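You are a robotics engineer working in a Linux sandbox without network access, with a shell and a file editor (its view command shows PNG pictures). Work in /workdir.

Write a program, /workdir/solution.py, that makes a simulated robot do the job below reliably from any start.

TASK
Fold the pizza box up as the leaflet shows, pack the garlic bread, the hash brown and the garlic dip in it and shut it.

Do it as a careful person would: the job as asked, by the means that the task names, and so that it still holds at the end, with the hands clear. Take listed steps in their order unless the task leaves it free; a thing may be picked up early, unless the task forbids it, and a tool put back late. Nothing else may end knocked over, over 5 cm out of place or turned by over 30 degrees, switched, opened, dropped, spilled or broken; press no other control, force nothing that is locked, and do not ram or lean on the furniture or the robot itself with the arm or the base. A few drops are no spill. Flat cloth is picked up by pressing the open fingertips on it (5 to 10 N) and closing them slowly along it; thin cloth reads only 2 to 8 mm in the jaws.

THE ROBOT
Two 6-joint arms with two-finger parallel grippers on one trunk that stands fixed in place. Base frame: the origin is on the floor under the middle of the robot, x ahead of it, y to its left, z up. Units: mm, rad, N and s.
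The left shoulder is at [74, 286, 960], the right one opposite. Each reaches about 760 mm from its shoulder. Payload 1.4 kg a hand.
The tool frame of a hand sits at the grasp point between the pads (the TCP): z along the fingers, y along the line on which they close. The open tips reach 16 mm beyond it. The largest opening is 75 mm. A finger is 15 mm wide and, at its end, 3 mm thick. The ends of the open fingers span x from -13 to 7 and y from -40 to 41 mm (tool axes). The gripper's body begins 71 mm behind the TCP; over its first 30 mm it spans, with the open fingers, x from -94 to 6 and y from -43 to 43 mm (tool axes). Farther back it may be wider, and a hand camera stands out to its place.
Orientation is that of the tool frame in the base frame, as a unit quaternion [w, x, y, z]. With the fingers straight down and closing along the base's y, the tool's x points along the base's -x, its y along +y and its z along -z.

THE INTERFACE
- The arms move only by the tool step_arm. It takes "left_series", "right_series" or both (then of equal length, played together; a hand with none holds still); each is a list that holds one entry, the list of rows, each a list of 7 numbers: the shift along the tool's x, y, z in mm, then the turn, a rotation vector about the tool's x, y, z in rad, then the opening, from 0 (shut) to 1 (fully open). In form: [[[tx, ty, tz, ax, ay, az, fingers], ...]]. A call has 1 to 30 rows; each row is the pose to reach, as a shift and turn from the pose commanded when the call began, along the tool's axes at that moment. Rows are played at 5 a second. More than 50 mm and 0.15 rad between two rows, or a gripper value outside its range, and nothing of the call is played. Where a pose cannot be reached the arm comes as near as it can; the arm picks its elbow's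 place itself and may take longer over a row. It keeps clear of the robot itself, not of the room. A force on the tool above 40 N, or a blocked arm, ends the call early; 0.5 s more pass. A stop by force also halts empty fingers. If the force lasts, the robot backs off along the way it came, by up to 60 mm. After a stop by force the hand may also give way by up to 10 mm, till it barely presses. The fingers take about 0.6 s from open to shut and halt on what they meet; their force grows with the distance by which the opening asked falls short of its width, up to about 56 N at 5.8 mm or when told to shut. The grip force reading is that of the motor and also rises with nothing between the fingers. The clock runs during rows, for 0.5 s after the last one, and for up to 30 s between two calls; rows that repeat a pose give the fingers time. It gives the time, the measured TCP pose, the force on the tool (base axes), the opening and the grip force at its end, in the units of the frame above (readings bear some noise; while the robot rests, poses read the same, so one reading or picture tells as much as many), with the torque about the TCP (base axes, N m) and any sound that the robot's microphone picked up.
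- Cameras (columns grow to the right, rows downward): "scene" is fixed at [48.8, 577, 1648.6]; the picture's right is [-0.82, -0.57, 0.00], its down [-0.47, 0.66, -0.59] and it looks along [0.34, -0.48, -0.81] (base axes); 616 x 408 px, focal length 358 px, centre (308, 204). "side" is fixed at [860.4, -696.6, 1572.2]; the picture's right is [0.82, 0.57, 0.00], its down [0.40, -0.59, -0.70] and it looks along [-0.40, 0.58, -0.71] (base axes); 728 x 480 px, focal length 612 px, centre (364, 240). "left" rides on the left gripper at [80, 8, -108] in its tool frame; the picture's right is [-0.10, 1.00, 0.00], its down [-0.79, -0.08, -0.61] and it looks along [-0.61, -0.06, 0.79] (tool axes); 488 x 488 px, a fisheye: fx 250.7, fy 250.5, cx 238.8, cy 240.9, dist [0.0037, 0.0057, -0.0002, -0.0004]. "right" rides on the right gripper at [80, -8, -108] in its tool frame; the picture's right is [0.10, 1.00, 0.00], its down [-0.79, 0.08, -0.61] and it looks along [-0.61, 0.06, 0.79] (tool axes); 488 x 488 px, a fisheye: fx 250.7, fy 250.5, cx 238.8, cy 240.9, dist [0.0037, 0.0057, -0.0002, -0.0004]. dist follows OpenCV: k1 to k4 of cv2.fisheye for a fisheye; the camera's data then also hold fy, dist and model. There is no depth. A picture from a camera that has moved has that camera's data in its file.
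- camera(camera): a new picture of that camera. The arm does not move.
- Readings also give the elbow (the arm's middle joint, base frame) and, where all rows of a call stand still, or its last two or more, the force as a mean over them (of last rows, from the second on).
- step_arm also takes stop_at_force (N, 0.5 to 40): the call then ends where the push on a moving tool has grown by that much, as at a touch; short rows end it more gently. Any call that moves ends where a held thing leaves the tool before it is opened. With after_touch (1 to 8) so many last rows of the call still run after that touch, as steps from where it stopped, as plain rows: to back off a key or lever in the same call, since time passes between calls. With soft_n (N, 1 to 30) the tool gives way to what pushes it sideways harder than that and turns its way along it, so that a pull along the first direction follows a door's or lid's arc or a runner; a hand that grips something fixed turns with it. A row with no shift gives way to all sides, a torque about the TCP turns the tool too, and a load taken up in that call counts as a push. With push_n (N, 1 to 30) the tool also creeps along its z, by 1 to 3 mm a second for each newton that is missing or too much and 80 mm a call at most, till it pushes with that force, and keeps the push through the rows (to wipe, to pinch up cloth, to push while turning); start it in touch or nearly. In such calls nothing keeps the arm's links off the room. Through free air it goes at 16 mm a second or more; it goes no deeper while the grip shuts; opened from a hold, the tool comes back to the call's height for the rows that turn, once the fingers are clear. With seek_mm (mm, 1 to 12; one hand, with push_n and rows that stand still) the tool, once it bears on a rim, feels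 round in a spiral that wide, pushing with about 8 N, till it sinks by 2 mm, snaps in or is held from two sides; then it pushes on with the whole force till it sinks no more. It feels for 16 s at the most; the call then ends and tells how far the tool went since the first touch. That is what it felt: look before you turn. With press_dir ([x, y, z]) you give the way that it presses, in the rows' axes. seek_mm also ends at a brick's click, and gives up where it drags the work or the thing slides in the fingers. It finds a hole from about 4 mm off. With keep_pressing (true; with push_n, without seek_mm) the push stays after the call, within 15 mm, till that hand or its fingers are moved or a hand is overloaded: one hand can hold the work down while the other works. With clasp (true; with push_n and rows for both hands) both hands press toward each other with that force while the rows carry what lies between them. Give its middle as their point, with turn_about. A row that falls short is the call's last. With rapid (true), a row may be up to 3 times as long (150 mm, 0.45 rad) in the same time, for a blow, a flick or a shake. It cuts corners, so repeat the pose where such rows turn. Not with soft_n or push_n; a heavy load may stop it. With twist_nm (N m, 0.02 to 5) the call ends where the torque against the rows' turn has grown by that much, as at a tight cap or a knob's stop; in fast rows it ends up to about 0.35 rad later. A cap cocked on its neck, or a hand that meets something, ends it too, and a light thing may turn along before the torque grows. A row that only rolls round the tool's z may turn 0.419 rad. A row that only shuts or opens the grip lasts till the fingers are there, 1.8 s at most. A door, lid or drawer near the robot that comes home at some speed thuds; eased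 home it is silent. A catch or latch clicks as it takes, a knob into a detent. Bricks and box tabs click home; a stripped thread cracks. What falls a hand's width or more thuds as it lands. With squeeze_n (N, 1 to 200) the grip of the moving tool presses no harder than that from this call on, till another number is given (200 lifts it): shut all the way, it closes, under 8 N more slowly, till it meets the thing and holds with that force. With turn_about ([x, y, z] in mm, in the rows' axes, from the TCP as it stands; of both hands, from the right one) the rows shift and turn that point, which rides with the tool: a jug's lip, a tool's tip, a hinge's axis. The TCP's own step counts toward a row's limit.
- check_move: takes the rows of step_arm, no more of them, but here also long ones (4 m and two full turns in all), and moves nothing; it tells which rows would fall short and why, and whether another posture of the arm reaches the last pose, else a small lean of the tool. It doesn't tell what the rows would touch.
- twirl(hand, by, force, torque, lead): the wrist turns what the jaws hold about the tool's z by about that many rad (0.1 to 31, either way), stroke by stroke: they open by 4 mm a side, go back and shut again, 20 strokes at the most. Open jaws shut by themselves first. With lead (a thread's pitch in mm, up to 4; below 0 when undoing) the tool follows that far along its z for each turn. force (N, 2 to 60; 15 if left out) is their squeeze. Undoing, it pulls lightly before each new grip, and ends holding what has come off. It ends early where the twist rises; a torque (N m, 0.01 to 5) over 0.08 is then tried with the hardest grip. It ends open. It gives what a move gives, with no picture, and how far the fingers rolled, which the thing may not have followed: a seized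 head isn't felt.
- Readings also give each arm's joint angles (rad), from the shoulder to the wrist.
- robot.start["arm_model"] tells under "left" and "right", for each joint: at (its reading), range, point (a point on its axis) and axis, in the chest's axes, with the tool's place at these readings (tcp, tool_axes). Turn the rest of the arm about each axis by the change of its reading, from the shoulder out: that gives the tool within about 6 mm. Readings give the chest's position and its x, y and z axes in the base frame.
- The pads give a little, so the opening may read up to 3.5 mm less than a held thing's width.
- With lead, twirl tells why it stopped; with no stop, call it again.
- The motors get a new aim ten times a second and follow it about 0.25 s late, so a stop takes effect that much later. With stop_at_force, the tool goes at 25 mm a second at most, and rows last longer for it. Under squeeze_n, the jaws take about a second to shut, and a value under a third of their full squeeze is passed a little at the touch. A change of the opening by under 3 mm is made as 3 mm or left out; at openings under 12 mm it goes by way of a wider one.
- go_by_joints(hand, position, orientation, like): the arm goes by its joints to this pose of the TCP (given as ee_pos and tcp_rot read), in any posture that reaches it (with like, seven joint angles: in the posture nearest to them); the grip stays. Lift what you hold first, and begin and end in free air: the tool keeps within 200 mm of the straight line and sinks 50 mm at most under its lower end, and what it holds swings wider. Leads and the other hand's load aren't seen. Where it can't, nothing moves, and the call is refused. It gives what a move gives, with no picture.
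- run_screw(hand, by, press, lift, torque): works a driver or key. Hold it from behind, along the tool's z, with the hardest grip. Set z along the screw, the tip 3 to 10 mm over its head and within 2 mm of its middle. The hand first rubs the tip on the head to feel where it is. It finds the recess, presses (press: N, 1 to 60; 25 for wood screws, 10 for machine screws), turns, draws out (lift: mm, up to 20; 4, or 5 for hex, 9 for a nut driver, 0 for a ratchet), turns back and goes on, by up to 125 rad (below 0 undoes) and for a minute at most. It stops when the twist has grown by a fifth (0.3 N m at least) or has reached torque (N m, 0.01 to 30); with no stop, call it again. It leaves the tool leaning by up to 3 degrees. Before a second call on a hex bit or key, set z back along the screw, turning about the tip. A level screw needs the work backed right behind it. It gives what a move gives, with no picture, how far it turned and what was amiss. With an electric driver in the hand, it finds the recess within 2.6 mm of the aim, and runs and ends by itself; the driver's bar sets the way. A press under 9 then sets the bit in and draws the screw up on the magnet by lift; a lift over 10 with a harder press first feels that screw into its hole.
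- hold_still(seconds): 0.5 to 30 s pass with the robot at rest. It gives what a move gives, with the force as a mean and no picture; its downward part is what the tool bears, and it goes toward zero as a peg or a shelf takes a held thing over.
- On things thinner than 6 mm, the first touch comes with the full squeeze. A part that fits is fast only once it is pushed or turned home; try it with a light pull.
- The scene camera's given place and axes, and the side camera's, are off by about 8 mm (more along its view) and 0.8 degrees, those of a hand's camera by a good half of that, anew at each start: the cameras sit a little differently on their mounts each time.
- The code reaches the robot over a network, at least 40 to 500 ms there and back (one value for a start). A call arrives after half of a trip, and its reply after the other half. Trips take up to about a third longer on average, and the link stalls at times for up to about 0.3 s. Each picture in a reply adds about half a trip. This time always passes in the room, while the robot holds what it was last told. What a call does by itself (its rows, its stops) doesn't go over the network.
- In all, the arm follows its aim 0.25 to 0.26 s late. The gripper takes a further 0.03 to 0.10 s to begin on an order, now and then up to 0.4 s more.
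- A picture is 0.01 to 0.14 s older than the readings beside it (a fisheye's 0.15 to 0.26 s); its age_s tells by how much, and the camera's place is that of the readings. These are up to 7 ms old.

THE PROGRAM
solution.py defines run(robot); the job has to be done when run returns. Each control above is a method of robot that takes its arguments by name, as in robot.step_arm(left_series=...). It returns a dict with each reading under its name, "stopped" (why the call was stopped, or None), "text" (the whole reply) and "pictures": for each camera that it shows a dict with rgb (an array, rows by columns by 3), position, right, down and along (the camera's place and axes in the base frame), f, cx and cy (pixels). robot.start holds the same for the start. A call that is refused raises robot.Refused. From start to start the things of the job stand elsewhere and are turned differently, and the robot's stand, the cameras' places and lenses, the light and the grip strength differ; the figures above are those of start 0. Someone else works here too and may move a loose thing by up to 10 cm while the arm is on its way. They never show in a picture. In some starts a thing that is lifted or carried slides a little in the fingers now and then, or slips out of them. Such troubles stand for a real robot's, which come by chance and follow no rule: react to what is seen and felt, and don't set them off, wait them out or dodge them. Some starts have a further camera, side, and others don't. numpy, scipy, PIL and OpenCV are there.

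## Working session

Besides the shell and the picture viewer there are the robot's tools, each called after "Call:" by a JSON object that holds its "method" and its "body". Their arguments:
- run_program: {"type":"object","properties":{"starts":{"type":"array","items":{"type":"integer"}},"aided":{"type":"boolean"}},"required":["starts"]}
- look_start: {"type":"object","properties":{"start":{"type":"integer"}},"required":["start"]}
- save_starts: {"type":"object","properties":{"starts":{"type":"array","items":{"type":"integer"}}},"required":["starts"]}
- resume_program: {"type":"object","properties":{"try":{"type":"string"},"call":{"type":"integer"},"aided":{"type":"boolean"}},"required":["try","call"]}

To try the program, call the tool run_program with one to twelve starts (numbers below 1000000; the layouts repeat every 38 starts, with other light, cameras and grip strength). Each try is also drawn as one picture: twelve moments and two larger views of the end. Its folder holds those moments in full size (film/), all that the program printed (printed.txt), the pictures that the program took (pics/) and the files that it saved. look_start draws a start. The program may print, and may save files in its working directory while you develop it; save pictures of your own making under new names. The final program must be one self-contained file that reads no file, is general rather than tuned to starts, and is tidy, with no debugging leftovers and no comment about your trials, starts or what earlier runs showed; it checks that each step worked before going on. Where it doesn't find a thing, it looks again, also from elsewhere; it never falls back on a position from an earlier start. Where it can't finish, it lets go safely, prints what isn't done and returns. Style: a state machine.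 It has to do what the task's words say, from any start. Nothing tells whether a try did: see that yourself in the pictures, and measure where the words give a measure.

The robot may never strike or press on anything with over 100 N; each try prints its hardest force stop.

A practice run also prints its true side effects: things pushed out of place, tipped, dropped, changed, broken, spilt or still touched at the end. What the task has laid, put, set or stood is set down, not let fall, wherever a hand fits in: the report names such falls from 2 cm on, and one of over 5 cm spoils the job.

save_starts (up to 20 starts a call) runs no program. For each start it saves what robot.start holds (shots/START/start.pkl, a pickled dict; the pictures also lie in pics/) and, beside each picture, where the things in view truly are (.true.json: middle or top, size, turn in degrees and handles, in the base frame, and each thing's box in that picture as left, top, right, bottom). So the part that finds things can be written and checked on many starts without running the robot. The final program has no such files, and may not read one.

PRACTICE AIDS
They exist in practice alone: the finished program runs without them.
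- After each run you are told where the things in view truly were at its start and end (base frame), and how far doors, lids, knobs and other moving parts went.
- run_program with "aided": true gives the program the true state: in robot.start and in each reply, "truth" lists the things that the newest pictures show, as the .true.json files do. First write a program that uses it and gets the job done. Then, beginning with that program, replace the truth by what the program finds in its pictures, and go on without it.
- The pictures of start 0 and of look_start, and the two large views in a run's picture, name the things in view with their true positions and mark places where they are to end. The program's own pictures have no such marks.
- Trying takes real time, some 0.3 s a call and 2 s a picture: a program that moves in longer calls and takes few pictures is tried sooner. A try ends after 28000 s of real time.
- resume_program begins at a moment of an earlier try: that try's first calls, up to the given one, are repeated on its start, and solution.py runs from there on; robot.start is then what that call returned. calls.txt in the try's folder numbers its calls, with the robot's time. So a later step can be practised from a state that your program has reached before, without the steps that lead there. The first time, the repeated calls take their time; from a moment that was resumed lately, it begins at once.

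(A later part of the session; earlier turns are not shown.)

```bash
cd /workdir; cat dev/x_new.py
```

```text
def ear_lift(B,name,flip,top=42):
    """stops of the stroke that lifts a flat ear"""
    J=Jaws(B,name,0,flip); J.corner=J.corner-4*SIGNS[name[-1]]*B[:3,0]
    L=(162.7 if 'front' in name else 158.3)-EAR_V
    return J,L
def do_ear_lift(b,spy,h,name,flip,top=42,squeeze=8,press=15):
    J,L=ear_lift(b.belief.box(),name,flip); travel(b,h,J.stop(0,10,75,60).tool); sync(b,spy,h); J,L=ear_lift(b.belief.box(),name,flip)
    inset=WIDEST-6-L; w=inset+L-1; st=J.stop
    b.trace(h,[st(-3.5,inset,w+7,9,opening=OPEN),st(-3.5,inset,w+7,5),st(-3.5,inset,w+7,0,2,rows=2),st(-3.5,inset,w,0,2,opening=w*JAW,rows=2),st(-3.5,inset,w,0,press,rows=2),st(-3.5,inset,w,0,press,opening=0,rows=3)],squeeze_n=squeeze)
    pass
    def between(r):
        a=math.asin(min(1,(inset*sind(r)+2)/L)); return inset*cosd(r)+L*math.cos(a)
    b.trace(h,[st(r,inset,between(r),0,press) for r in [0,4,8,*np.linspace(14,top,5)]]+[st(top,inset,between(top),0,press)],squeeze_n=squeeze)
    print(' bent %.0f'%spy.folds()[name],end='')
    b.trace(h,[st(top,inset,WIDEST,3,0,opening=OPEN,rows=2),st(top*.7,inset+5,WIDEST,12),st(0,inset+10,WIDEST,50)])
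    sync(b,spy,h); print(' ->',spy.show(name))
def edge_tool(B,name,ear,side,flip):
    sg=SIGNS[name[-1]]; way=-1 if 'front' in name else 1
    flat=at_tip([sg*126.5,way*(EAR_V+33*cosd(ear)),5.5],tool_axes(-Z,flip*Y))
    return B@panel_poses({'side'+name[-1]:side})['side'+name[-1]]@flat
def edge_stops(B,name,a,s,flip,top,via,end):
    up=np.linspace(s,top,1+math.ceil((top-s)/6))[1:]; st=[Stop(edge_tool(blend(B,via,(k+1)/len(up)),name,a,r,flip),push=-5*Z) for k,r in enumerate(up)]
    back=[Stop(edge_tool(blend(via,end,(k+1)/6),name,a,r,flip)) for k,r in enumerate(np.linspace(top,top*.59,7)[1:])]; T=back[-1].tool
    return st,back+[Stop(T),Stop(T,66),Stop(backed(T,20)),Stop(raised(backed(T,40),30))]
def do_edge_turn(b,spy,h,name,flip,top,via,end):
    side='side'+name[-1]; a=spy.folds()[name]; s=spy.folds()[side]
    T=lambda r:edge_tool(b.belief.box(),name,a,r,flip)
    travel(b,h,backed(T(s),60),66); sync(b,spy,h)
    b.trace(h,[Stop(backed(T(s),15)),Stop(T(s),rows=2),Stop(T(s),0)],squeeze_n=45)
    print(' edge w%.1f'%b.width(h),end='')
    st,back=edge_stops(b.belief.box(),name,a,s,flip,top,via,end)
    b.trace(h,st+st[-1:]*2); wait(b,5); print(' bent',spy.show(name,side),'w%.1f'%b.width(h),end='')
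    b.trace(h,back)
    sync(b,spy,h); print(' ->',spy.show(name,side))
def side_tool(B,side,angle,v,flip,s=14,lean=0):
    sg=SIGNS[side[-1]]; return pinch_tool(B,{side:angle},side,(sg*(SIDE_U+s),v),(-sg*cosd(lean),-sind(lean)),flip)
def wait(b,s): b.reply=b.robot.hold_still(seconds=s)
class Hold:
    """a panel pinched by its faces, its crease lying at `level`"""
    def __init__(s,b,h,axis,level=TABLE+CARD/2):
        s.b,s.h=b,h; T=s.T=b.tool(h); s.axis=unit(np.cross(Z,T[:3,1])); s.axis*=np.sign(s.axis@axis)
        up=unit(np.cross(s.axis,T[:3,1])); up*=np.sign(up[2]); tip=apply(T,TIP); s.depth=(tip[2]-level)/up[2]
        s.pivot=tip-up*s.depth; s.angle=math.degrees(math.atan2(up[2],up@np.cross(Z,s.axis)))
    def slid(s,way): s.T=pose(way)@s.T; s.pivot=s.pivot+way
    def tool(s,a): return about(s.pivot,turn(s.axis,a-s.angle))@s.T
    def arc(s,a0,a1,press=0): return [Stop(s.tool(a),push=-press*Z) for a in np.linspace(a0,a1,1+math.ceil(abs(a1-a0)/7.5))[1:]]
def entry_tool(B,side,now,first,v,flip,width=56,length=WALL):
    """the open hand, leaning to `first`, round a panel that stands at `now`: the outer fingertip just over the table"""
    T=side_tool(B,side,first,v,flip,0); out=B[:3,:3]@np.cross(Z,PANELS[side].axis); n=T[:3,1]*np.sign(T[:3,1]@out)
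    far=length*sind(first-now)+CARD/2+6; s=max(10,((far+2)*cosd(first)+2)/sind(first))
    return pose(n*(far-finger_offset(width))-s*T[:3,2])@T
def level(x,y,yaw): return pose([x,y,TABLE],turn(Z,yaw))
def turn_stops(tool,B,first,top,via,end,loose):
    def moved(A,C,k): return blend(A,C,min(1,k))@inverse(B)
    up=np.linspace(first,top,1+math.ceil((top-first)/7))[1:]; st=[Stop(moved(B,via,1.25*(k+1)/len(up))@tool(a),push=-2*Z) for k,a in enumerate(up)]
    down=np.linspace(top,loose,8)[1:]; back=[Stop(moved(via,end,(k+1)/7)@tool(a)) for k,a in enumerate(down)]
    return st,back+[Stop(back[-1].tool),Stop(back[-1].tool,56),Stop(backed(back[-1].tool,65))]
def do_side_turn(b,spy,h,side,v,flip,first,top,via,end,loose):
    now=spy.folds()[side]; T=lambda:entry_tool(b.belief.box(),side,now,first,v,flip); ears=['front ear'+side[-1],'back ear'+side[-1]]
    travel(b,h,backed(T(),55),56); sync(b,spy,h); B=b.belief.box()
    b.trace(h,[Stop(backed(T(),15)),Stop(T(),rows=2),Stop(T(),30,rows=2),Stop(T(),0)],squeeze_n=14); print(' w%.0f'%b.width(h),spy.show(side),end='')
    G=side_tool(B,side,first,v,flip,35); b.trace(h,[Stop(G,rows=3),Stop(G,rows=2)],squeeze_n=25); print(' w%.0f'%b.width(h),spy.show(side),end=''); b.trace(h,[Stop(G,rows=3)],squeeze_n=200)
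    H=Hold(b,h,B[:3,:3]@PANELS[side].axis)
    print(' pinch w%.1f a%.0f s%.0f'%(b.width(h),H.angle,H.depth),end='')
    st,back=turn_stops(H.tool,B,H.angle,top,via,end,loose)
    b.trace(h,st+st[-1:]*2); wait(b,12 if side=='side+' else 6); print(' bent',spy.show(side),end='')
    b.trace(h,back); b.belief.reset('box',[*end[:2,3],heading(end)],np.diag([100,100,4.]))
    sync(b,spy,h); print(' ->',spy.show(side,*ears))
def flatten_stops(B,name,along,flip,length,angles,press,inset=None):
    J=Jaws(B,name,along,flip); inset=length+9; out=[]
    for a in angles:
        face=lambda s:np.array([s*cosd(a)+1.5*sind(a)+inset,s*sind(a)-1.5*cosd(a)-1.5])
        o=face(length-12); roll=math.degrees(math.atan2(o[1],o[0]))*np.interp(a,[75,105],[0.1,1]); n=np.array([cosd(roll),sind(roll)])
        gap=min(WIDEST,max(o@n,face(length)@n)); out.append(J.stop(roll,inset,gap,0,press,opening=gap*JAW))
    return out
def lagged(stops):
    ws=[s.opening for s in stops]; last=Stop(stops[-1].tool,ws[-1],stops[-1].push,stops[-1].tip)
    for s,w in zip(stops[1:],ws): s.opening=w
    return stops+[last]
def do_flatten(b,spy,h,name,length=WALL,top=168,alongs=(0,),without=()):
    B=b.belief.box(); A=[75,85,92,99,106,114,122,130,138,146,154,161,top]
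    s,(f,al)=best(b,h,[(f,al) for f in(1,-1) for al in alongs],lambda f,al:[(o.tool,o.opening) for o in flatten_stops(B,name,al,f,length,[75,110,135,top],0)],[name,*without]); print('flatten',name,f,al,'%.0f'%s,end='')
    T=lambda:flatten_stops(b.belief.box(),name,al,f,length,[75],0)[0].tool
    travel(b,h,raised(T(),62),OPEN); sync(b,spy,h); B=b.belief.box(); st=lagged(flatten_stops(B,name,al,f,length,A,20))
    b.trace(h,[Stop(raised(T(),8),pace=30),Stop(T(),push=-8*Z)]+st[:1]+st+st[-1:]*9,squeeze_n=200); print(' flat',spy.show(name,*without),'w%.1f g%.0f'%(b.width(h),b.reply[h+'_gripper_force']),b.load(h)[:3],end='')
    st=lagged(flatten_stops(B,name,al,f,length,A[::-2],14))
    b.trace(h,st+[Stop(raised(T(),62))]); sync(b,spy,h); print(' ->',spy.show(name,*without))
def do_drag(b,spy,h,goal,spot=(0,0)):
    G=pose([*goal[:2],TABLE],turn(Z,goal[2]))
    for k in range(3):
        B=b.belief.box(); M=G@inverse(B); way=G[:3,3]-B[:3,3]
        if np.linalg.norm(way)<12 and abs(heading(M))<4: break
        at=apply(B,[*spot,CARD]); out=unit((at+way/2-b.chains[h].points[0])*[1,1,0]); T=at_tip(at,turn(Z,-heading(M)/2)@tool_axes(-Z,-out))
        travel(b,h,raised(T,50),OPEN); F=-10*Z+3.5*unit(way)*min(1,np.linalg.norm(way)/10)
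        b.trace(h,[Stop(raised(T,8)),Stop(T,push=-10*Z,rows=2),Stop(M@T,push=F,pace=20,rows=3),Stop(M@T,push=F,rows=2),Stop(M@T,push=-8*Z),Stop(raised(M@T,80))])
        sync(b,spy,h); print(' drag',spy.show('x'))
def best(b,h,options,poses,without):
    C=cloud(b,without); sc=[(rate(b,h,*zip(*poses(*o)),C),o) for o in options]
    if max(sc)[0]<3 and globals().get('WHY'): print('\n  why',max(sc)[1],[(round(b.chains[h].slack([t])[0]*100),round(clearance(b.chains[h],t,w,C))) for t,w in poses(*max(sc)[1])])
    return max(sc)
def lift_ear(b,spy,h,end):
    name='front ear'+end
    for k in range(3):
        B=b.belief.box()
        if spy.folds()[name]>12: return
        def p1(f): J,L=ear_lift(B,name,f); return [(J.stop(r,10,70).tool,70) for r in(0,20,44)]
        s,(f,)=best(b,h,[(1,),(-1,)],p1,[name]); print(name,f,'%.0f'%s,end=''); do_ear_lift(b,spy,h,name,f)
def start_side(b,spy,h,end):
    side='side'+end; name='front ear'+end; B=b.belief.box()
    via,goal={'+':(level(385,300,0),level(330,300,0)),'-':(level(335,330,0),level(380,310,0))}[end]
    for top in range(64,40,-3):
        s,(f,)=best(b,h,[(1,),(-1,)],lambda f:[(edge_tool(B,name,20,0,f),44)]+[(o.tool,44) for o in sum(edge_stops(B,name,20,0,f,top,via,goal),[])],[name,side,'back ear'+end,'side+','side-','front ear+','front ear-'])
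        if s>3: break
    print('edge',f,top,'%.0f'%s,end=''); do_edge_turn(b,spy,h,name,f,top,via,goal); spy.mark('edge'+end)
def fold_side(b,spy,h,end):
    side='side'+end; name='front ear'+end; B=b.belief.box(); a=spy.folds()[side]
    if a<20: raise Failed('edge')
    via,goal,loose={'+':(level(415,330,0),level(420,300,0),100),'-':(level(360,300,0),level(380,255,-4),80)}[end]
    for first,top in sorted([(a+m,t) for m in(32,36,40,44,48) for t in((153,151,148) if end=='+' else (136,132))],key=lambda o:o[0]/4-o[1]):
        s,(f,)=best(b,h,[(1,),(-1,)],lambda f:[(backed(entry_tool(B,side,a,first,-70,f),55),56),(entry_tool(B,side,a,first,-70,f),56)]+[(o.tool,3) for o in sum(turn_stops(lambda r:side_tool(B,side,r,-70,f,36),B,first,top,via,goal,loose),[])],[side,name,'back ear'+end,'side+','front ear+','back ear+','side-','front ear-','back ear-'])
        if s>2: break
    print('turn',f,'%.0f'%first,top,'%.0f'%s,end=''); do_side_turn(b,spy,h,side,-70,f,first,top,via,goal,loose); spy.mark(side)
PARK={'left':pose([250,480,960],tool_axes(-Z,-X)),'right':pose([250,-400,960],tool_axes(-Z,-X))}
def park(b,h): travel(b,h,PARK[h])
def wall_tool(B,folds,side,v,flip,s=22):
    return side_tool(B,side,np.clip(folds[side],84,90),v,flip,s)
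def grab_wall(b,spy,h,side,v,goals=()):
    B=b.belief.box(); F=spy.folds()
    s,(f,)=best(b,h,[(1,),(-1,)],lambda f:[(wall_tool(G,F,side,v,f),30) for G in (B,*goals)]+[(backed(wall_tool(G,F,side,v,f),60),36) for G in (B,*goals)],[side]); print('grab',side,f,'%.0f'%s,end='')
    travel(b,h,backed(wall_tool(B,F,side,v,f),60),36); sync(b,spy,h); T=wall_tool(b.belief.box(),F,side,v,f)
    b.trace(h,[Stop(T,pace=25),Stop(T),Stop(T,0)],squeeze_n=30); print(' w%.1f'%b.width(h),end='')
    return inverse(b.belief.box())@T
def do_carry(b,spy,h,side,v,goal):
    G=pose([*goal[:2],TABLE],turn(Z,goal[2])); K=grab_wall(b,spy,h,side,v,[G]); B=b.belief.box()
    b.trace(h,[Stop(raised(B@K,4)),Stop(raised(G@K,4),pace=25),Stop(G@K,rows=2),Stop(G@K,36),Stop(backed(G@K,60))]); sync(b,spy,h); print(' carried',spy.show(side))
def calibrate_right(b,spy):
    h='right'; B=b.belief.box(); foot=b.chains[h].points[0]; b.belief.folds.update(spy.folds())
    for k,(p,roll,tilt,lean) in enumerate((((0,-190,150),0,25,0),((-40,-170,130),60,20,15),((-40,-170,130),-60,20,-15),((-30,-120,110),0,45,0))):
        p=apply(B,p); out=unit((p-foot)*[1,1,0]); R=tool_axes(turn(np.cross(out,Z),tilt)@turn(out,lean)@-Z,turn(Z,roll)@-out)
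        if b.chains[h].slack([at_tip(p,R)])[0]<0.02: print('skip',h,k); continue
        b.trace(h,[Stop(at_tip(p,R),swing=True),Stop(at_tip(p,R))])
        if k==0: b.belief.reset(h,*fit_mount(b.picture(h),b.mounts[h]))
        dev_look(b,h,say=False)
def front_tool(B,angle,u,flip,s): return pinch_tool(B,{'front':angle},'front',(u,FRONT_V-s),(0,1),flip)
def do_front_up(b,spy,top=84):
    K=grab_wall(b,spy,'left','side-',45); B=b.belief.box(); u=-45; e=18; h='right'
    L=lambda r:about(apply(B,[WING_EDGE_U,0,0]),turn(B[:3,1],r))@B
    s,(f,)=best(b,h,[(1,),(-1,)],lambda f:[(front_tool(L(17),e,u,f,38),60),(backed(front_tool(L(17),e,u,f,38),85),60)]+[(front_tool(B,a,u,f,38),10) for a in(40,60,top)]+[(backed(front_tool(B,50,u,f,38),90),36)],['front','top','inner','front ear-']); print(' front',f,'%.0f'%s)
    T=front_tool(L(17),e,u,f,38); E=pose(L(17)[:3,2]*-12)@T
    travel(b,h,raised(backed(E,80),40),66)
    b.trace('left',[Stop(L(r)@K) for r in(3,6,9,12,15,17,17)]); b.picture(h); print(' lifted',spy.show('front','side-'))
    b.trace(h,[Stop(backed(E,80)),Stop(backed(E,6),pace=20),Stop(backed(E,6))]); b.picture(h); print(' under',spy.show('front','top','inner'),b.load(h)[:3])
    b.trace(h,[Stop(blend(E,T,.5),45),Stop(T,22),Stop(T,12),Stop(T,0)],squeeze_n=200); print(' w%.1f'%b.width(h),spy.show('front','top','inner'),b.load(h)[:3])
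    b.trace('left',[Stop(L(17)@K,36),Stop(backed(L(17)@K,60)),Stop(pose([0,80,40])@backed(L(17)@K,60))])
    st=[Stop(front_tool(L(r),a,u,f,38)) for r,a in((14,22),(10,27),(6,32),(3,37),(0,42))]+[Stop(front_tool(B,a,u,f,38),push=-3*Z) for a in np.linspace(42,top,7)[1:]]
    b.trace(h,st+st[-1:]*15); print(' bent',spy.show(),b.load(h))
    rest=KEEPS_HELD*top; G=front_tool(B,rest,u,f,38)
    b.trace(h,[Stop(front_tool(B,a,u,f,38)) for a in np.linspace(top,rest,6)[1:]]+[Stop(G,36),Stop(backed(G,90))]); sync(b,spy,h); print(' ->',spy.show())
def inner_tool(B,front,bend,flip,u=0): return pinch_tool(B,{'front':front,'top':bend},'top',(u,TOP_V-1.5),(0,1),flip)
def do_hook(b,spy,h='right',low=14,top=96,u=-45,goal=(362,185,-14)):
    B=b.belief.box(); F=spy.folds(); f0=F['front']; G=level(*goal); tool=lambda B,fr,a,f:inner_tool(B,fr,a,f,u)
    s,(f,)=best(b,h,[(1,),(-1,)],lambda f:[(backed(tool(B,f0,0,f),60),30),(tool(G,low,60,f),3),(tool(G,low,top,f),3),(backed(tool(G,26,54,f),60),30)],['front','top','inner','front ear+','front ear-']); print('hook',f,'%.0f'%s,end='')
    travel(b,h,backed(tool(B,f0,0,f),62),30); sync(b,spy,h); B=b.belief.box(); T=tool(B,f0,0,f)
    b.trace(h,[Stop(T,pace=25),Stop(T,rows=2),Stop(T,0,rows=2)],squeeze_n=25); print(' w%.1f'%b.width(h),spy.show('front','top','inner'))
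    st=[Stop(tool(blend(B,G,k),f0+(low-f0)*min(1,1.3*k),top*k,f),push=-2*Z) for k in np.linspace(0,1,14)[1:]]
    b.trace(h,st+st[-1:]*2); wait(b,5); print(' bent',spy.show('front','top','inner'),'w%.1f'%b.width(h),b.load(h))
    rest=.55*top; st=[Stop(tool(G,np.interp(a,[rest,top],[(f0+low)/2,low]),a,f)) for a in np.linspace(top,rest,7)[1:]]; T=st[-1].tool
    b.trace(h,st+[Stop(T,30),Stop(backed(T,65))]); b.belief.reset('box',goal,np.diag([100,100,4.])); sync(b,spy,h); print(' ->',spy.show('front','top','inner'))
def do_pin(b,spy,h,spot,press=22,lean=25):
    B=b.belief.box(); opts=[(tool_axes(turn(B[:3,0],-lean)@-Z,turn(Z,a)@B[:3,1]),) for a in(0,180,90,-90)]
    s,(R,)=best(b,h,opts[:2],lambda R:[(at_tip(apply(B,[*spot,CARD+3]),R),OPEN)],['back','lid']); print('pin %.0f'%s,end='')
    T=at_tip(apply(B,[*spot,CARD]),R); travel(b,h,raised(T,60),OPEN)
    b.trace(h,[Stop(raised(T,10)),Stop(T,rows=2),Stop(T,push=-press*Z,rows=3)]); print(b.load(h)[:3]); return T
def straddle(B,flip,u,lean,v,z,w,push=0,down=0,**k):
    R=tool_axes(B[:3,:3]@[0,sind(lean),-cosd(lean)],flip*B[:3,0]); tip=TIP-np.sign(R[:,1]@B[:3,1])*Y*finger_offset(w)
    return Stop(at_tip(apply(B,[u,v,z]),R,tip),w,push=push*B[:3,1]-down*Z,tip=tip,**k)
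< truncated lines 177-191 >
...','side+','front ear+'),'w%.1f'%b.width(h),b.load(h)[:3])
    first=lambda f:roller(b.belief.box(),f,u,50,f0,t0,0,28,58,0).tool
    s,(f,)=best(b,h,[(1,),(-1,)],lambda f:[(backed(first(f),40),58),(first(f),58),(roller(B,f,u,0,90,90,90,33,10,0).tool,10),(raised(roller(B,f,u,0,90,90,90,33,10,0).tool,50),40)],['front','top','inner','front ear+','front ear-']); print('roll',f,'%.0f'%s)
    travel(b,h,backed(first(f),40),58); sync(b,spy,h); B=b.belief.box(); R=lambda *a,**k:roller(B,f,u,*a,**k)
    b.trace(h,[Stop(first(f),pace=25)]+[R(50-10*k,f0+(90-f0)*k,t0+(88-t0)*k**2,0,28+5*k,58-5*k,1+3*k) for k in np.linspace(0,1,9)[1:]]+[R(40,90,88,0,33,53,4)],gripping=False,squeeze_n=200); b.picture(h); say('up')
    b.trace(h,[R(l,90,90,a,33,w,p) for l,a,w,p in((34,8,48,8),(28,17,44,11),(22,27,39,11),(16,37,35,10),(10,47,30,9),(5,57,25,8),(0,65,20,7),(0,65,20,7))],gripping=False); b.picture(h); say('down')
    T=R(0,90,90,90,33,9.4,0).tool
    b.trace(h,[Stop(T,14,push=-3*Z),Stop(T,0,push=-3*Z,rows=5)],gripping=False); b.picture(h); say('shut'); spy.mark('shut')
    b.trace(h,[Stop(T,24,rows=2)],gripping=False); say('open')
    W=pose(25*B[:3,1])@T; b.trace(h,[Stop(W,OPEN,rows=2),Stop(raised(W,55))],gripping=False); b.trace('left',[Stop(P,rows=2),Stop(P,36),Stop(backed(P,70))]); sync(b,spy,h); say('->')
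def ear(b,spy,name,peak=150,h='left',press=8):
    sg=SIGNS[name[-1]]; way=-1 if 'front' in name else 1; side='side'+name[-1]; now=spy.folds()[name]; s0=spy.folds()[side]
    s0=np.clip(s0,84,92)
    def tool(a,f,B,s=88): return pinch_tool(B,{side:s,name:a},name,(sg*128,way*(EAR_V+45)),(-sg,0),f)
    true=now; now=max(now,8)
    def entry(f,B): return at_tip(apply(tool(true,f,B,spy.folds()[side]),TIP),tool(now,f,B,s0)[:3,:3])
    C=cloud(b,[name,side]); B=b.belief.box()
    def score(c): return rate(b,h,[backed(entry(c[0],B),60),entry(c[0],B)]+[tool(a,c[0],B) for a in np.linspace(now,c[1],6)],[40,40]+[5]*6,C)
    for top in (peak,peak-6,peak-12,132,120,100):
        c=max([(f,top) for f in(1,-1)],key=score)
        if score(c)>3: break
    print(name,c,'%.0f'%score(c),end=''); f=c[0]
    travel(b,h,backed(entry(f,B),60),40); sync(b,spy); B=b.belief.box(); mid=apply(B,[sg*SIDE_U,-way*10,0])
    def pressed(a,**k): T=tool(a,f,B); return Stop(T,push=-press*Z,tip=apply(inverse(T),mid),**k)
    b.trace(h,[Stop(entry(f,B),pace=25),Stop(entry(f,B)),Stop(tool(now,f,B,s0),rows=2),Stop(tool(now,f,B,s0),0),pressed(now,rows=2)],squeeze_n=200); pass
    st=[pressed(a) for a in np.linspace(now,top,1+math.ceil((top-now)/7.8))[1:]]
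    b.trace(h,st+st[-1:]); wait(b,8 if 'front' in name else 4); print(' bent %.0f'%spy.folds()[name],end='')
    rest=KEEPS_HELD*top
    b.trace(h,[pressed(a) for a in np.linspace(top,rest,1+math.ceil((top-rest)/7.8))[1:]]+[Stop(tool(rest,f,B,s0)),Stop(tool(rest,f,B,s0),35),Stop(backed(tool(rest,f,B,s0),60))])
    sync(b,spy); print(' ->',spy.show(name,side))
import itertools
def front_grip(u,lean,flip,depth=28): return at_tip([u,-103.2,51-depth],tool_axes([sind(lean),0,-cosd(lean)],flip*X))
def tipped(B,a): return B@about([0,BACK_V,1.5],turn(X,-a))
FRONT_PARTS=['front','top','inner','front ear+','front ear-']
def do_tip(b,spy,h='left'):
    B=b.belief.box(); x=B[0,3]
    path=lambda G,K,top,n=9:[tipped(blend(B,G,k),top*k)@K for k in np.linspace(0,1,n)]
    for top in (92,88,84,80,72):
        s,(u,lean,y,w)=best(b,h,list(itertools.product((0,50),(0,12,25),(-30,20),(0,8,15))),lambda u,lean,y,w:[(t,10) for t in [backed(B@front_grip(u,lean,-1),60)]+path(level(x+30,y,w),front_grip(u,lean,-1),top,5)],list(PANELS))
        if s>10: break
    print('tip',top,u,lean,y,w,'%.0f'%s,end=''); K=front_grip(u,lean,-1); G=level(x+30,y,w)
    travel(b,h,backed(B@K,60),36); sync(b,spy,h); B=b.belief.box()
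    b.trace(h,[Stop(B@K,pace=25),Stop(B@K),Stop(B@K,0)],squeeze_n=200); print(' w%.1f'%b.width(h),end='')
    st=[Stop(t) for t in path(G,K,top,15)[1:]]
    b.trace(h,st+st[-1:]*2); wait(b,5); print(' bent',spy.show('back','lid','top'),b.load(h)); b.picture('scene')
    b.trace(h,st[-2::-1]+[Stop(B@K,rows=2),Stop(B@K,36),Stop(backed(B@K,60))]); sync(b,spy,h); print(' ->',spy.show())
def wing_tool(B,name,back,a,lam,v,flip,r=27):
    sg=SIGNS[name[-1]]; return pinch_tool(B,{'back':back,'lid':LID[0],name:a},name,(sg*(WING_U+r),v),(-sg*sind(lam),-cosd(lam)),flip)
def flap_tool(B,back,a,lam,u,flip,r=27): return pinch_tool(B,{'back':back,'flap':a},'flap',(u,FLAP_V+r),(cosd(lam),-sind(lam)),flip)
def swung(A,C,x_mid,tilt=20,last=20,n=16,first=0):
    """box poses on a turn from A to C, each (x, y, yaw), nearest to the robot half way"""
    A,C=np.array(A,float),np.array(C,float); P=[A+(C-A)*k for k in np.linspace(0,1,n)]
    return [placed(p[0]+(min(x_mid,p[0])-p[0])*max(0,-sind(p[2])),p[1],p[2],min(tilt,first+7*k,last+7*(n-1-k))) for k,p in enumerate(P)]
def do_spin(b,spy,goal,x_mid=330,h='left'):
    B=b.belief.box(); A=b.belief.part('box').copy(); F=spy.folds(); K=lambda v,f:side_tool(np.eye(4),'side-',90,v,f,14)
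    s,(v,f)=best(b,h,list(itertools.product((-40,-20,0,20),(1,-1))),lambda v,f:[(backed(B@K(v,f),60),36)]+[(G@K(v,f),3) for G in swung(A,goal,x_mid)],list(PANELS)); print('spin',v,f,'%.0f'%s,end=''); K=K(v,f)
    travel(b,h,backed(B@K,60),36); sync(b,spy,h); B=b.belief.box(); A=b.belief.part('box').copy()
    b.trace(h,[Stop(B@K,pace=25),Stop(B@K),Stop(B@K,0)],squeeze_n=200); print(' w%.1f'%b.width(h),end='')
    b.trace(h,[Stop(G@K) for G in swung(A,goal,x_mid)[1:]]+[Stop(placed(*goal,20)@K,push=-1*Z,rows=3)]); b.belief.reset('box',goal,np.diag([25,25,4.])); b.belief.tilt=20; b.grip=K; print(' ->',spy.show('back','side-'),b.load(h))
LID=[0]
def do_wing(b,spy,name,top=157,h='right'):
    B=b.belief.box(); F=spy.folds(); LID[0]=F['lid']; b0=F['back']; f=-SIGNS[name[-1]]
    def tools(B,lam,a0,b1,n=8): return [wing_tool(B,name,b0+(b1-b0)*min(1,1.5*k),a0+(top-a0)*k,lam,331,f) for k in np.linspace(0,1,n)]
    s,(lam,a0,b1)=best(b,h,list(itertools.product((10,),(0,),(b0,b0+8))),lambda lam,a0,b1:[(t,5) for t in [backed(tools(B,lam,a0,b1)[0],45)]+tools(B,lam,a0,b1)],['lid','flap','wing+','wing-','back']); print(name,lam,a0,'%.0f %.0f'%(b1,s),end='')
    E=lambda:at_tip(apply(wing_tool(b.belief.box(),name,b0,F[name],lam,331,f),TIP),tools(b.belief.box(),lam,a0,b1)[0][:3,:3])
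    travel(b,h,backed(E(),75),50); sync(b,spy,h); F=spy.folds(); b1+=F['back']-b0; b0=F['back']; LID[0]=F['lid']; B=b.belief.box(); T=tools(B,lam,a0,b1,22)
    b.trace(h,[Stop(E(),pace=25),Stop(E()),Stop(T[0],20),Stop(T[0],0,rows=2)],squeeze_n=200); print(' w%.1f'%b.width(h),spy.show(name,'back','flap'),end='')
    b.trace(h,[Stop(t) for t in T[1:]+T[-1:]*2]); wait(b,10); print(' bent',spy.show(name,'back','lid','flap','side-'),'w%.1f'%b.width(h),b.load(h)); b.picture('scene'); b.picture(h)
    T=[wing_tool(B,name,b1+(b0-b1)*k,top+(.6*top-top)*k,lam,331,f) for k in np.linspace(0,1,9)[1:]]
    b.trace(h,[Stop(t) for t in T+T[-1:]]+[Stop(T[-1],24),Stop(backed(T[-1],80))]); sync(b,spy,h); print(' ->',spy.show(name,'back','lid','flap','side-'))
FOOD={'garlic bread':(104,49,21),'hash brown':(76,48,18),'garlic dip':(53,53,28)}
def food_cloud(name,at):
    L,W,H=FOOD[name]; a=np.radians(np.arange(0,360,15)); p=2 if name=='garlic dip' else 3
    ring=np.c_[L/2*np.sign(np.cos(a))*abs(np.cos(a))**(2/p),W/2*np.sign(np.sin(a))*abs(np.sin(a))**(2/p)]
    return apply(at,np.vstack([np.c_[ring*k,np.full(len(ring),z)] for k,z in((1,H/3),(1,H),(.5,H))]))
def food_grip(tilt,cant,shift):
    """tool in the frame of the food (origin under its middle, x its length): the jaws close along y"""
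    R=turn(X,cant)@turn(Y,-tilt)@tool_axes(-Z,-X); low=4+4*abs(sind(tilt))+25*abs(sind(cant))
    return at_tip([shift+(0.5*(14-low)*math.tan(math.radians(tilt))),0,low],R)
def food_options(name):
    round_=name=='garlic dip'
    for tilt,cant,shift,spin in itertools.product((0,12,22,30,38),(0,-9,9),(0,-18) if name=='garlic bread' else (0,),range(0,360,20) if round_ else [m+k for m in(0,-14,14,-27,27) for k in(0,180)]):
        mis=0 if round_ else abs((spin+90)%180-90)
        yield abs(tilt-20)/10+abs(cant)/2+abs(shift)/6+mis/3,spin,food_grip(tilt,cant,shift)
def do_unspin(b,spy,goal,x_mid=330,h='left'):
    A=b.belief.part('box').copy(); A[2]=A[2]%360-360; K=b.grip; G=level(*goal)
    b.trace(h,[Stop(P@K) for P in swung(A,goal,x_mid,20,0,first=20)[1:]]+[Stop(G@K,rows=2),Stop(G@K,36),Stop(backed(G@K,60))]); b.belief.tilt=0; b.belief.reset('box',goal,np.diag([25,25,4.])); sync(b,spy,h); print('unspin',spy.show('back','lid','wing+','wing-'))
def do_flap(b,spy,top=132,h='left'):
    B=b.belief.box(); F=spy.folds(); b0=F['back']; l0=F['lid']
    def tool(B,back,a,lam,u,f,r=16): return pinch_tool(B,{'back':back,'lid':l0,'flap':a},'flap',(u,FLAP_V+r),(cosd(lam),-sind(lam)),f)
    def tools(B,lam,u,f,a0,b1,n=7): return [tool(B,b0+(b1-b0)*k,a0+(top-a0)*k,lam,u,f) for k in np.linspace(0,1,n)]
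    for b1 in (b0,b0-8,b0-16,b0-24):
        s,(lam,u,f,a0)=best(b,h,list(itertools.product((90,70,50),(-40,0),(1,-1),(0,20))),lambda lam,u,f,a0:[(t,5) for t in [backed(tools(B,lam,u,f,a0,b1)[0],60)]+tools(B,lam,u,f,a0,b1)],['lid','flap','wing+','wing-','back'])
        if s>8: break
    print('flap',lam,u,f,a0,'%.0f %.0f'%(b1,s),end='')
    E=lambda:at_tip(apply(tool(b.belief.box(),b0,0,lam,u,f),TIP),tools(b.belief.box(),lam,u,f,a0,b1)[0][:3,:3])
    travel(b,h,backed(E(),60),56); sync(b,spy,h); B=b.belief.box(); T=tools(B,lam,u,f,a0,b1,19)
    b.trace(h,[Stop(E(),pace=25),Stop(E()),Stop(T[0],20),Stop(T[0],0,rows=2)],squeeze_n=200); print(' w%.1f'%b.width(h),spy.show('flap','back'),end='')
    b.trace(h,[Stop(t) for t in T[1:]+T[-1:]*2]); wait(b,6); print(' bent',spy.show('flap','back','lid','wing+','wing-'),'w%.1f'%b.width(h),b.load(h)); b.picture('scene')
    T=[tool(B,b1+(b0-b1)*k,top+(.59*top-top)*k,lam,u,f) for k in np.linspace(0,1,8)[1:]]
    b.trace(h,[Stop(t) for t in T+T[-1:]]+[Stop(T[-1],40),Stop(backed(T[-1],55))]); sync(b,spy,h); print(' ->',spy.show('flap','back','lid','wing+','wing-'))
SLOT={'garlic bread':(42,5),'hash brown':(-42,42),'garlic dip':(-42,-40)}
def do_food(b,spy,name,h='right'):
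    def at(k): t=spy.truth[k]; return pose([*t['centre'][:2],t['foot_top_z'][0]],turn(Z,t['yaw']))
    B=b.belief.box(); ch=b.chains[h]; C=np.vstack([TRUNK,box_cloud(B,b.belief.folds)]+[food_cloud(j,at(j)) for j in FOOD if j!=name]); W=FOOD[name][1]
    def plan():
        for cost,spin,K in sorted(food_options(name),key=lambda o:o[0]):
            P=at(name)@pose(axes=turn(Z,spin))@K
            if ch.slack(np.array([P,raised(P,70)])).min()<.1 or clearance(ch,P,70,C)<4: continue
            for w in (90,75,105,60) if name!='garlic dip' else (90,70,110,50,30):
                Q=B@pose([*SLOT[name],3],turn(Z,w))@K
                if ch.slack(np.array([Q,raised(Q,65)])).min()>.1 and clearance(ch,Q,W+12,C)>3: return P,Q
        raise Failed('no grip')
    P,Q=plan(); travel(b,h,raised(P,60),OPEN); b.picture(h)
    b.trace(h,[Stop(P,pace=20),Stop(P),Stop(P,W+12),Stop(P,0)],squeeze_n=5); print(name,'w%.1f g%.1f'%(b.width(h),b.reply[h+'_gripper_force']),end='')
    b.trace(h,[Stop(raised(P,60),pace=20),Stop(raised(Q,67),pace=30,swing=True),Stop(raised(Q,67))]); b.picture(h); print(' w%.1f'%b.width(h),spy.truth[name]['centre'],end='')
    b.trace(h,[Stop(raised(Q,2),pace=20),Stop(raised(Q,2)),Stop(raised(Q,2),W+12,rows=2),Stop(raised(Q,65),pace=25)]); sync(b,spy,h); t=spy.truth[name]; print(' ->',apply(inverse(b.belief.box()),t['centre']),t['tilt'],spy.show('back'))
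def pusher(B,back,lid,L,e,lean,roll,u=-35,force=2.0):
    P=B@panel_poses({'back':back,'lid':lid})['lid']; along=turn(B[:3,1],-lean)@(B[:3,:3]@[0,-cosd(e),-sind(e)]); R=tool_axes(along,turn(along,roll)@-B[:3,0])
    a=max(0,e-back-lid+9); rest=FLAP_V-LID_V-L+1.5
    return Stop(at_tip(apply(P,[u,LID_V+L+rest*(1-cosd(a)),-2.5-rest*sind(a)]),R),0,push=force*P[:3,2])
def push_path(b0,l0):
    P=[(b0+(88-b0)*k,l0+(14-l0)*k,182,68-20*k) for k in np.linspace(0,1,7)]+[(90,l,L,e) for l,L,e in((18,172,48),(26,160,50),(35,150,52))]
    return P,[(90,l,L,e) for l,L,e in((44,138,54),(53,128,56),(62,118,58),(71,110,60))]
def funnel(B,flip,tilt,w,down,u=0,v=-104,lift=0,**k):
    R=tool_axes(B[:3,:3]@[0,sind(tilt),-cosd(tilt)],flip*B[:3,0]); tip=TIP-np.sign(R[:,1]@B[:3,1])*Y*(finger_offset(w)+1.5)
    return Stop(at_tip(apply(B,[u,v,51+lift]),R,tip),w,push=-down*Z,tip=tip,**k)
def do_shut(b,spy):
    B=b.belief.box(); F=spy.folds(); say=lambda n:print(' '+n,spy.show('back','lid','flap','wing+','wing-'),b.load('left')[:3],b.load('right')[:3])
    s,(u,lean,f)=best(b,'right',list(itertools.product((0,-40),(0,15,25),(1,-1))),lambda u,lean,f:[(B@front_grip(u,lean,f),10),(backed(B@front_grip(u,lean,f),55),36),(funnel(B,f,32,0,0).tool,0),(funnel(B,f,21,8,0).tool,8)],FRONT_PARTS); print('hold',u,lean,f,'%.0f'%s)
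    K=front_grip(u,lean,f); travel(b,'right',backed(B@K,55),36); sync(b,spy,'right'); B=b.belief.box()
    b.trace('right',[Stop(B@K,pace=25),Stop(B@K),Stop(B@K,0),Stop(B@K,push=-8*Z,rows=3)],squeeze_n=200)
    A,D=push_path(F['back'],F['lid'])
    s,(ll,roll)=best(b,'left',list(itertools.product((0,12,24),(0,180))),lambda ll,roll:[(pose(25*B[:3,1])@pusher(B,*A[0],ll,roll).tool,0)]+[(pusher(B,*p,ll,roll).tool,0) for p in A[::2]+D[::3]],list(PANELS)); print('push',ll,roll,'%.0f'%s)
    S=lambda *p,**k:pusher(B,*p,ll,roll,**k); T=S(*A[0]).tool; out=B[:3,:3]@[0,25,0]
    travel(b,'left',pose(out)@T,0); b.picture('left'); spy.mark('ready')
    b.trace('left',[S(*p) for p in A[:7]+A[6:7]],gripping=False); b.picture('left'); say('up')
    b.trace('left',[S(*p) for p in A[7:]+A[-1:]],gripping=False); b.picture('scene'); say('A')
    b.trace('right',[Stop(B@K,rows=2),Stop(B@K,36),Stop(backed(B@K,45)),funnel(B,f,32,0,0,lift=15),funnel(B,f,32,0,0,lift=15)],gripping=False); sync(b,spy,'right'); B=b.belief.box()
    b.trace('right',[funnel(B,f,32,0,0,rows=2),funnel(B,f,32,0,14,rows=3)],gripping=False); say('anchor'); print(apply(inverse(B)@b.tool('right'),TIP)); spy.mark('anchor')
    finish(b,spy,B,S,D,f,say)
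def finish(b,spy,B,S,D,f,say):
    b.trace('left',[S(*p) for p in D+D[-1:]*2],gripping=False); b.picture('right'); say('D'); spy.mark('D')
    b.trace('right',[funnel(B,f,26,0,14),funnel(B,f,21,0,14),funnel(B,f,21,8,14,rows=3)],gripping=False); b.picture('right'); say('funnel')
    b.trace('left',[S(90,l,106,60,force=3) for l in (74,77,80,82,82,82)],gripping=False); b.picture('right'); say('in'); spy.mark('in')
    b.trace('right',[funnel(B,f,21,8,0,rows=2),funnel(B,f,21,8,0,v=-125,lift=12),funnel(B,f,21,8,0,v=-170,lift=70)],gripping=False); b.picture('right'); say('away')
    b.trace('left',[S(90,86,106,60,force=4),S(90,90,106,60,force=5),S(90,90,106,60,force=10),S(90,90,106,60,force=10)],gripping=False); wait(b,6); b.picture('right'); say('home')
    T=S(90,90,106,60).tool; b.trace('left',[Stop(raised(T,25),rows=2),Stop(raised(T,90))],gripping=False); wait(b,3); b.picture('right'); b.picture('scene'); say('free')
```

```bash
cd /workdir; for n in 28 29 30 31 32 33 34 35 36; do echo "#### e$n"; cat dev/e$n.py; done; echo; cat dev/fake.py dev/fake2.py dev/calls.py
```

```text
#### e28
def experiment(b,spy):
    dev_calibrate(b,spy,['left']); spy.mark('cal')
    do_drag(b,spy,'left',(400,330,0)); spy.mark('drag')
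    for e in '-+': lift_ear(b,spy,'left',e)
    for e in '-+': start_side(b,spy,'left',e)
    fold_side(b,spy,'left','+')
    fold_side(b,spy,'left','-')
    for e in('front ear+','front ear-','back ear+','back ear-'): ear(b,spy,e,150 if 'front' in e else 140)
    spy.mark('ears')
    park(b,'left'); calibrate_right(b,spy); park(b,'right'); spy.mark('calr')
    do_carry(b,spy,"left","side-",0,(385,245,-8))
    do_front_up(b,spy); park(b,'right'); spy.mark('front')
    do_hook(b,spy); spy.mark('hook')
    do_carry(b,spy,"left","side-",0,(380,162,-5)); spy.mark("carry")
    do_roll(b,spy); spy.mark('roll')
#### e29
def experiment(b,spy):
    park(b,'left'); do_hook(b,spy); spy.mark('hook')
    do_roll(b,spy); spy.mark('roll')
#### e30
def experiment(b,spy,h='right',u=-15):
    P=b.tool('left'); B=b.belief.box(); F=spy.folds(); f0=F['front']; t0=F['top']+F['inner']; say=lambda n:print(' '+n,spy.show('front','top','inner','side+','front ear+'),'w%.1f'%b.width(h),b.load(h)[:3])
    first=lambda f:roller(b.belief.box(),f,u,50,f0,t0,0,28,58,0).tool
    s,(f,)=best(b,h,[(1,),(-1,)],lambda f:[(backed(first(f),40),58),(first(f),58),(roller(B,f,u,0,90,90,90,33,10,0).tool,10),(raised(roller(B,f,u,0,90,90,90,33,10,0).tool,50),40)],['front','top','inner','front ear+','front ear-']); print('roll',f,'%.0f'%s)
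    travel(b,h,backed(first(f),40),58); sync(b,spy,h); B=b.belief.box(); R=lambda *a,**k:roller(B,f,u,*a,**k)
    b.trace(h,[Stop(first(f),pace=25)]+[R(50-10*k,f0+(90-f0)*k,t0+(88-t0)*k**2,0,28+5*k,58-5*k,1+3*k) for k in np.linspace(0,1,9)[1:]]+[R(40,90,88,0,33,53,4)],gripping=False,squeeze_n=200); b.picture(h); say('up')
    b.trace(h,[R(l,90,90,a,s,w,p) for l,a,s,w,p in((34,8,33,48,8),(28,17,34,44,11),(22,27,35,40,11),(16,37,37,37,10),(10,47,39,33,9),(5,57,41,29,8),(0,65,43,25,7),(0,65,43,25,7))],gripping=False); b.picture(h); say('down'); spy.mark('down')
    T=R(0,90,90,90,41,9.4,0).tool
    b.trace(h,[Stop(T,16),Stop(T,0,rows=5)],gripping=False); b.picture(h); say('shut'); spy.mark('shut')
    b.trace(h,[Stop(T,24,rows=2)],gripping=False); b.picture(h); say('open')
    W=pose(25*B[:3,1])@T; b.trace(h,[Stop(W,OPEN,rows=2),Stop(raised(W,55))],gripping=False); sync(b,spy,h); say('->')
#### e31
def experiment(b,spy,h='right',u=-15):
    B=b.belief.box(); say=lambda n:print(' '+n,spy.show('front','top','inner','side+','front ear+'),'w%.1f'%b.width(h),b.load(h)[:3])
    tool=lambda f:at_tip(apply(b.belief.box(),[0,-101,53]),tool_axes(-Z,f*B[:3,1]))
    s,(f,)=best(b,h,[(1,),(-1,)],lambda f:[(tool(f),OPEN)],['front','top','inner','front ear+','front ear-']); print('press',f,'%.0f'%s)
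    travel(b,h,raised(tool(f),30),OPEN); sync(b,spy,h); T=tool(f)
    for p in (3,8,14,20,26):
        b.trace(h,[Stop(T,push=-p*Z,rows=3,pace=15)]); say('p%d'%p)
    b.trace(h,[Stop(raised(T,40))]); sync(b,spy,h); say('->')
#### e32
def experiment(b,spy,h='right',u=-15):
    def say(n): F=spy.folds(); print(' '+n,'%.1f %.1f %.1f'%(F['front'],F['top'],F['inner']),'w%.1f g%.0f'%(b.width(h),b.reply[h+'_gripper_force']),b.load(h)[:3],'z%.1f'%(apply(b.tool(h),TIP)[2]-TABLE))
    C=b.commands[h]; say('0'); B=b.belief.box()
    b.play(h,[C]*3+[raised(C,-k) for k in (2,4,6,6)],[0]*7,gripping=False,squeeze_n=7); b.picture(h); say('slid')
    b.play(h,[raised(C,-4)]*2+[raised(C,25),raised(C,60)],[24]*4,gripping=False,squeeze_n=7); b.picture(h); say('open')
    tool=lambda f:at_tip(apply(b.belief.box(),[0,-101,53]),tool_axes(-Z,f*B[:3,1]))
    T=tool(-1); travel(b,h,raised(T,30),OPEN)
    for p in (3,12,22):
        b.trace(h,[Stop(T,push=-p*Z,rows=3,pace=15)]); say('p%d'%p)
    b.trace(h,[Stop(raised(T,40))]); sync(b,spy,h); say('->')
#### e33
def experiment(b,spy):
    park(b,'right'); P=b.tool('left'); b.trace('left',[Stop(P),Stop(P,36),Stop(backed(P,70))])
    do_tip(b,spy); spy.mark('tip')
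    do_spin(b,spy,(385,220,-208)); spy.mark('spin')
    do_wing(b,spy,'wing-'); spy.mark('wing-')
    do_wing(b,spy,'wing+'); spy.mark('wing+')
#### e34
def experiment(b,spy):
    do_spin(b,spy,(400,215,-213)); spy.mark('spin')
    do_wing(b,spy,'wing-'); spy.mark('wing-')
    do_wing(b,spy,'wing+'); spy.mark('wing+')
#### e35
def experiment(b,spy):
    g=(415,215,-197); b.trace('left',[Stop(placed(*g,20)@b.grip,push=-Z,rows=4),Stop(placed(*g,20)@b.grip,push=-Z)]); b.belief.reset('box',g,np.diag([25,25,4.]))
    do_wing(b,spy,'wing+'); park(b,'right'); spy.mark('wing+')
    do_unspin(b,spy,(365,145,-15)); spy.mark('unspin')
    do_flap(b,spy); park(b,'left'); spy.mark('flap')
    for k in FOOD: do_food(b,spy,k)
    spy.mark('food')
    do_shut(b,spy)
#### e36
def push_path2(b0,l0):
    P=[(b0+(88-b0)*k,l0+(16-l0)*k,186-16*k,68-20*k) for k in np.linspace(0,1,7)]
    return P+[(90,l,L,e) for l,L,e in((22,162,48),(30,153,50),(38,144,52),(46,135,54),(54,126,56),(62,118,58),(70,110,60))]
def experiment(b,spy):
    B=b.belief.box(); F=spy.folds(); say=lambda n:print(' '+n,spy.show('back','lid','flap','back ear+','back ear-'),b.load('left')[:3],b.load('right')[:3],apply(inverse(b.belief.box())@b.tool('right'),b.tips('right'))[:,1:].ravel())
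    f=-1; A=push_path2(F['back'],F['lid'])
    travel(b,'right',funnel(B,f,30,30,0,lift=50).tool,30); sync(b,spy,'right'); B=b.belief.box()
    b.trace('right',[funnel(B,f,30,0,0,lift=30),funnel(B,f,30,0,0,lift=6,pace=20),funnel(B,f,30,0,0,lift=6)],gripping=False,squeeze_n=200); say('hover')
    b.trace('right',[funnel(B,f,30,0,0,rows=2),funnel(B,f,30,0,12,rows=3)],gripping=False); say('anchor')
    s,(ll,roll)=best(b,'left',list(itertools.product((0,12,24),(0,180))),lambda ll,roll:[(pose(25*B[:3,1])@pusher(B,*A[0],ll,roll).tool,0)]+[(pusher(B,*p,ll,roll).tool,0) for p in A[::2]],list(PANELS)); print('push',ll,roll,'%.0f'%s)
    S=lambda *p,**k:pusher(B,*p,ll,roll,**k); T=S(*A[0]).tool; out=B[:3,:3]@[0,25,0]
    travel(b,'left',pose(out)@T,0); spy.mark('ready')
    b.trace('left',[S(*p) for p in A[:7]+A[6:7]],gripping=False); b.picture('right'); say('up')
    b.trace('left',[S(*p) for p in A[7:11]+A[10:11]],gripping=False); b.picture('right'); say('46')
    b.trace('left',[S(*p) for p in A[11:]+A[-1:]*2],gripping=False); b.picture('right'); say('D'); spy.mark('D')
    b.trace('right',[funnel(B,f,26,0,12),funnel(B,f,21,0,12),funnel(B,f,21,8,12,rows=3)],gripping=False); b.picture('right'); say('funnel')
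    b.trace('left',[S(90,l,106,60,force=3) for l in (74,77,80,82,82,82)],gripping=False); b.picture('right'); say('in'); spy.mark('in')
    if spy.folds()['lid']<80 or spy.folds()['flap']<80: return
    b.trace('right',[funnel(B,f,21,8,0,rows=2),funnel(B,f,21,8,0,v=-125,lift=12),funnel(B,f,21,8,0,v=-170,lift=70)],gripping=False); b.picture('right'); say('away')
    b.trace('left',[S(90,86,106,60,force=4),S(90,90,106,60,force=5),S(90,90,106,60,force=10),S(90,90,106,60,force=10)],gripping=False); wait(b,6); b.picture('right'); say('home'); spy.mark('home')
    T=S(90,90,106,60).tool; b.trace('left',[Stop(raised(T,25),rows=2),Stop(raised(T,90))],gripping=False); wait(b,3); b.picture('right'); b.picture('scene'); say('free')

"""dry run of an experiment: a robot that just follows its rows"""
import pickle,sys,json,glob,numpy as np
g={}; exec(compile(open('/workdir/solution.py').read(),'solution.py','exec'),g); globals().update(g)
class Fake:
    class Refused(Exception): pass
    def __init__(s,n):
        s.start=pickle.load(open(f'/workdir/shots/{n}/start.pkl','rb')); L=pickle.load(open('/workdir/dev/layouts.pkl','rb'))[n]
        for k in TN: L.setdefault('pizza box '+k,dict(name='pizza box '+k,now=0.))
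        s.start['truth']=list(L.values()); s.r=dict(s.start); s.ch={h:Chain(s.start['arm_model'][h],np.array(s.start['chest position'])) for h in HANDS}
    def step_arm(s,**kw):
        for h in HANDS:
            if h+'_series' in kw:
                rows=np.array(kw[h+'_series'][0]); json.dumps(kw); T0=read_pose(s.r,h); Ts=[T0]+[T0@pose(r[:3],rotation(r[3:6])) for r in rows]
                assert len(rows)<=30 and all(gap(a,b)[0]<=50 and gap(a,b)[1]<=.15 for a,b in zip(Ts,Ts[1:])),'row too long'
                if s.ch[h].slack(np.array(Ts)).min()<-0.05: print('LIMIT',s.ch[h].slack(np.array(Ts)).min())
                T=Ts[-1]; q=Rotation.from_matrix(T[:3,:3]).as_quat(); a=s.ch[h].solve([T])[0]
                s.r.update({h+'_ee_pos':T[:3,3],h+'_tcp_rot':[q[3],*q[:3]],h+'_gripper_width':rows[-1,6]*75,h+'_joint angles':np.insert(a,2,0),'t':s.r['t']+.2*len(rows)+.8})
        return dict(s.r)
    def hold_still(s,seconds): s.r['t']+=seconds; return dict(s.r)
    def camera(s,camera): s.r['t']+=.6; return dict(s.r)
class F: share=1
g['Body'].touched=lambda *a:0
g['dev_look']=lambda *a,**k:F; g['fit_mount']=lambda *a:(np.zeros(6),np.eye(6))
import os; os.chdir('/tmp'); g['run'](Fake(int(sys.argv[1])))
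"""dry run of a resumed experiment"""
import pickle,sys,json,glob,numpy as np,base64,zlib
src=open('/workdir/dev/fake.py').read().split("import os; os.chdir")[0]; exec(src)
d=pickle.loads(zlib.decompress(base64.b64decode(RESUME[1])))
fk=Fake(0); fk.r=dict(d['reply']); fk.r['truth']=list(d['truth'].values()); fk.start=dict(fk.r); fk.r['pictures']=pickle.load(open('/workdir/shots/0/start.pkl','rb'))['pictures']
fk.ch={h:Chain(d['model'][h],np.array([0,0,960.])) for h in HANDS}
for h in HANDS:
    T=d['body']['commands'][h]; q=Rotation.from_matrix(T[:3,:3]).as_quat(); fk.r.update({h+'_ee_pos':T[:3,3],h+'_tcp_rot':[q[3],*q[:3]]})
for a in sys.argv[1:]:
    k,v=a.split('='); T={t['name']:t for t in fk.r['truth']}
    if k=='box': v=[float(x) for x in v.split(',')]; T['pizza box']['centre'][:2]=v[:2]; T['pizza box']['yaw']=v[2]
    else: T['pizza box '+{v_:k_ for k_,v_ in TN.items()}[k.replace('_',' ')]]['now']=float(v)
g['sync']=lambda b,spy,h='left':b.belief.folds.update(spy.folds())
import os; os.chdir('/tmp'); g['run'](fk)
import sys
exec(open('/workdir/dev/lib.py').read())
D=pickle.load(open(glob.glob(f'/workdir/runs/{sys.argv[1]}*/log.pkl')[0],'rb')); a,z=int(sys.argv[2]),int(sys.argv[3]); h=sys.argv[4] if len(sys.argv)>4 else 'left'; names=sys.argv[5:]
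snap=pickle.loads(D['snaps'][min([k for k in D['snaps'] if k>=z] or [max(D['snaps'])])])
ch={k:Chain(D['model'][k],np.array([0,0,960.])) for k in HANDS}; bel=Belief(ch); vars(bel).update(snap['belief']); NT={v:'pizza box '+k for k,v in TN.items()}
f=lambda v:','.join('%.0f'%x for x in v)
for e in D['log']:
    if a<=e['n']<=z and e['name']!='camera' and (h+'_series' in e['kw'] or e['name']!='step_arm'):
        r=e['reply']; ang=np.array(r[h+'_joint angles'])[JOINTS]; ld=np.r_[r[h+'_force'],r[h+'_moment']]
        T=bel.truly(h,ang,ld)@read_pose(r,h); t=e.get('true',{}).get('pizza box'); B=pose([*t['centre'][:2],740],turn(Z,t['yaw'])) if t else bel.box(); T=inverse(B)@T; w=r[h+'_gripper_width']
        print(e['n'],f(apply(T,TIP+Y*finger_offset(w))),'/',f(apply(T,TIP-Y*finger_offset(w))),'z',f(np.degrees(np.arcsin(T[:2,2]))),'w%.0f g%.0f'%(w,r[h+'_gripper_force']),'F',f(ld[:3]@B[:3,:3]),'box',t and f([*t['centre'][:2],t['yaw']]),f([e['true'][NT[n]]['now'] for n in names]),'STOP'*bool(r['stopped']))
```

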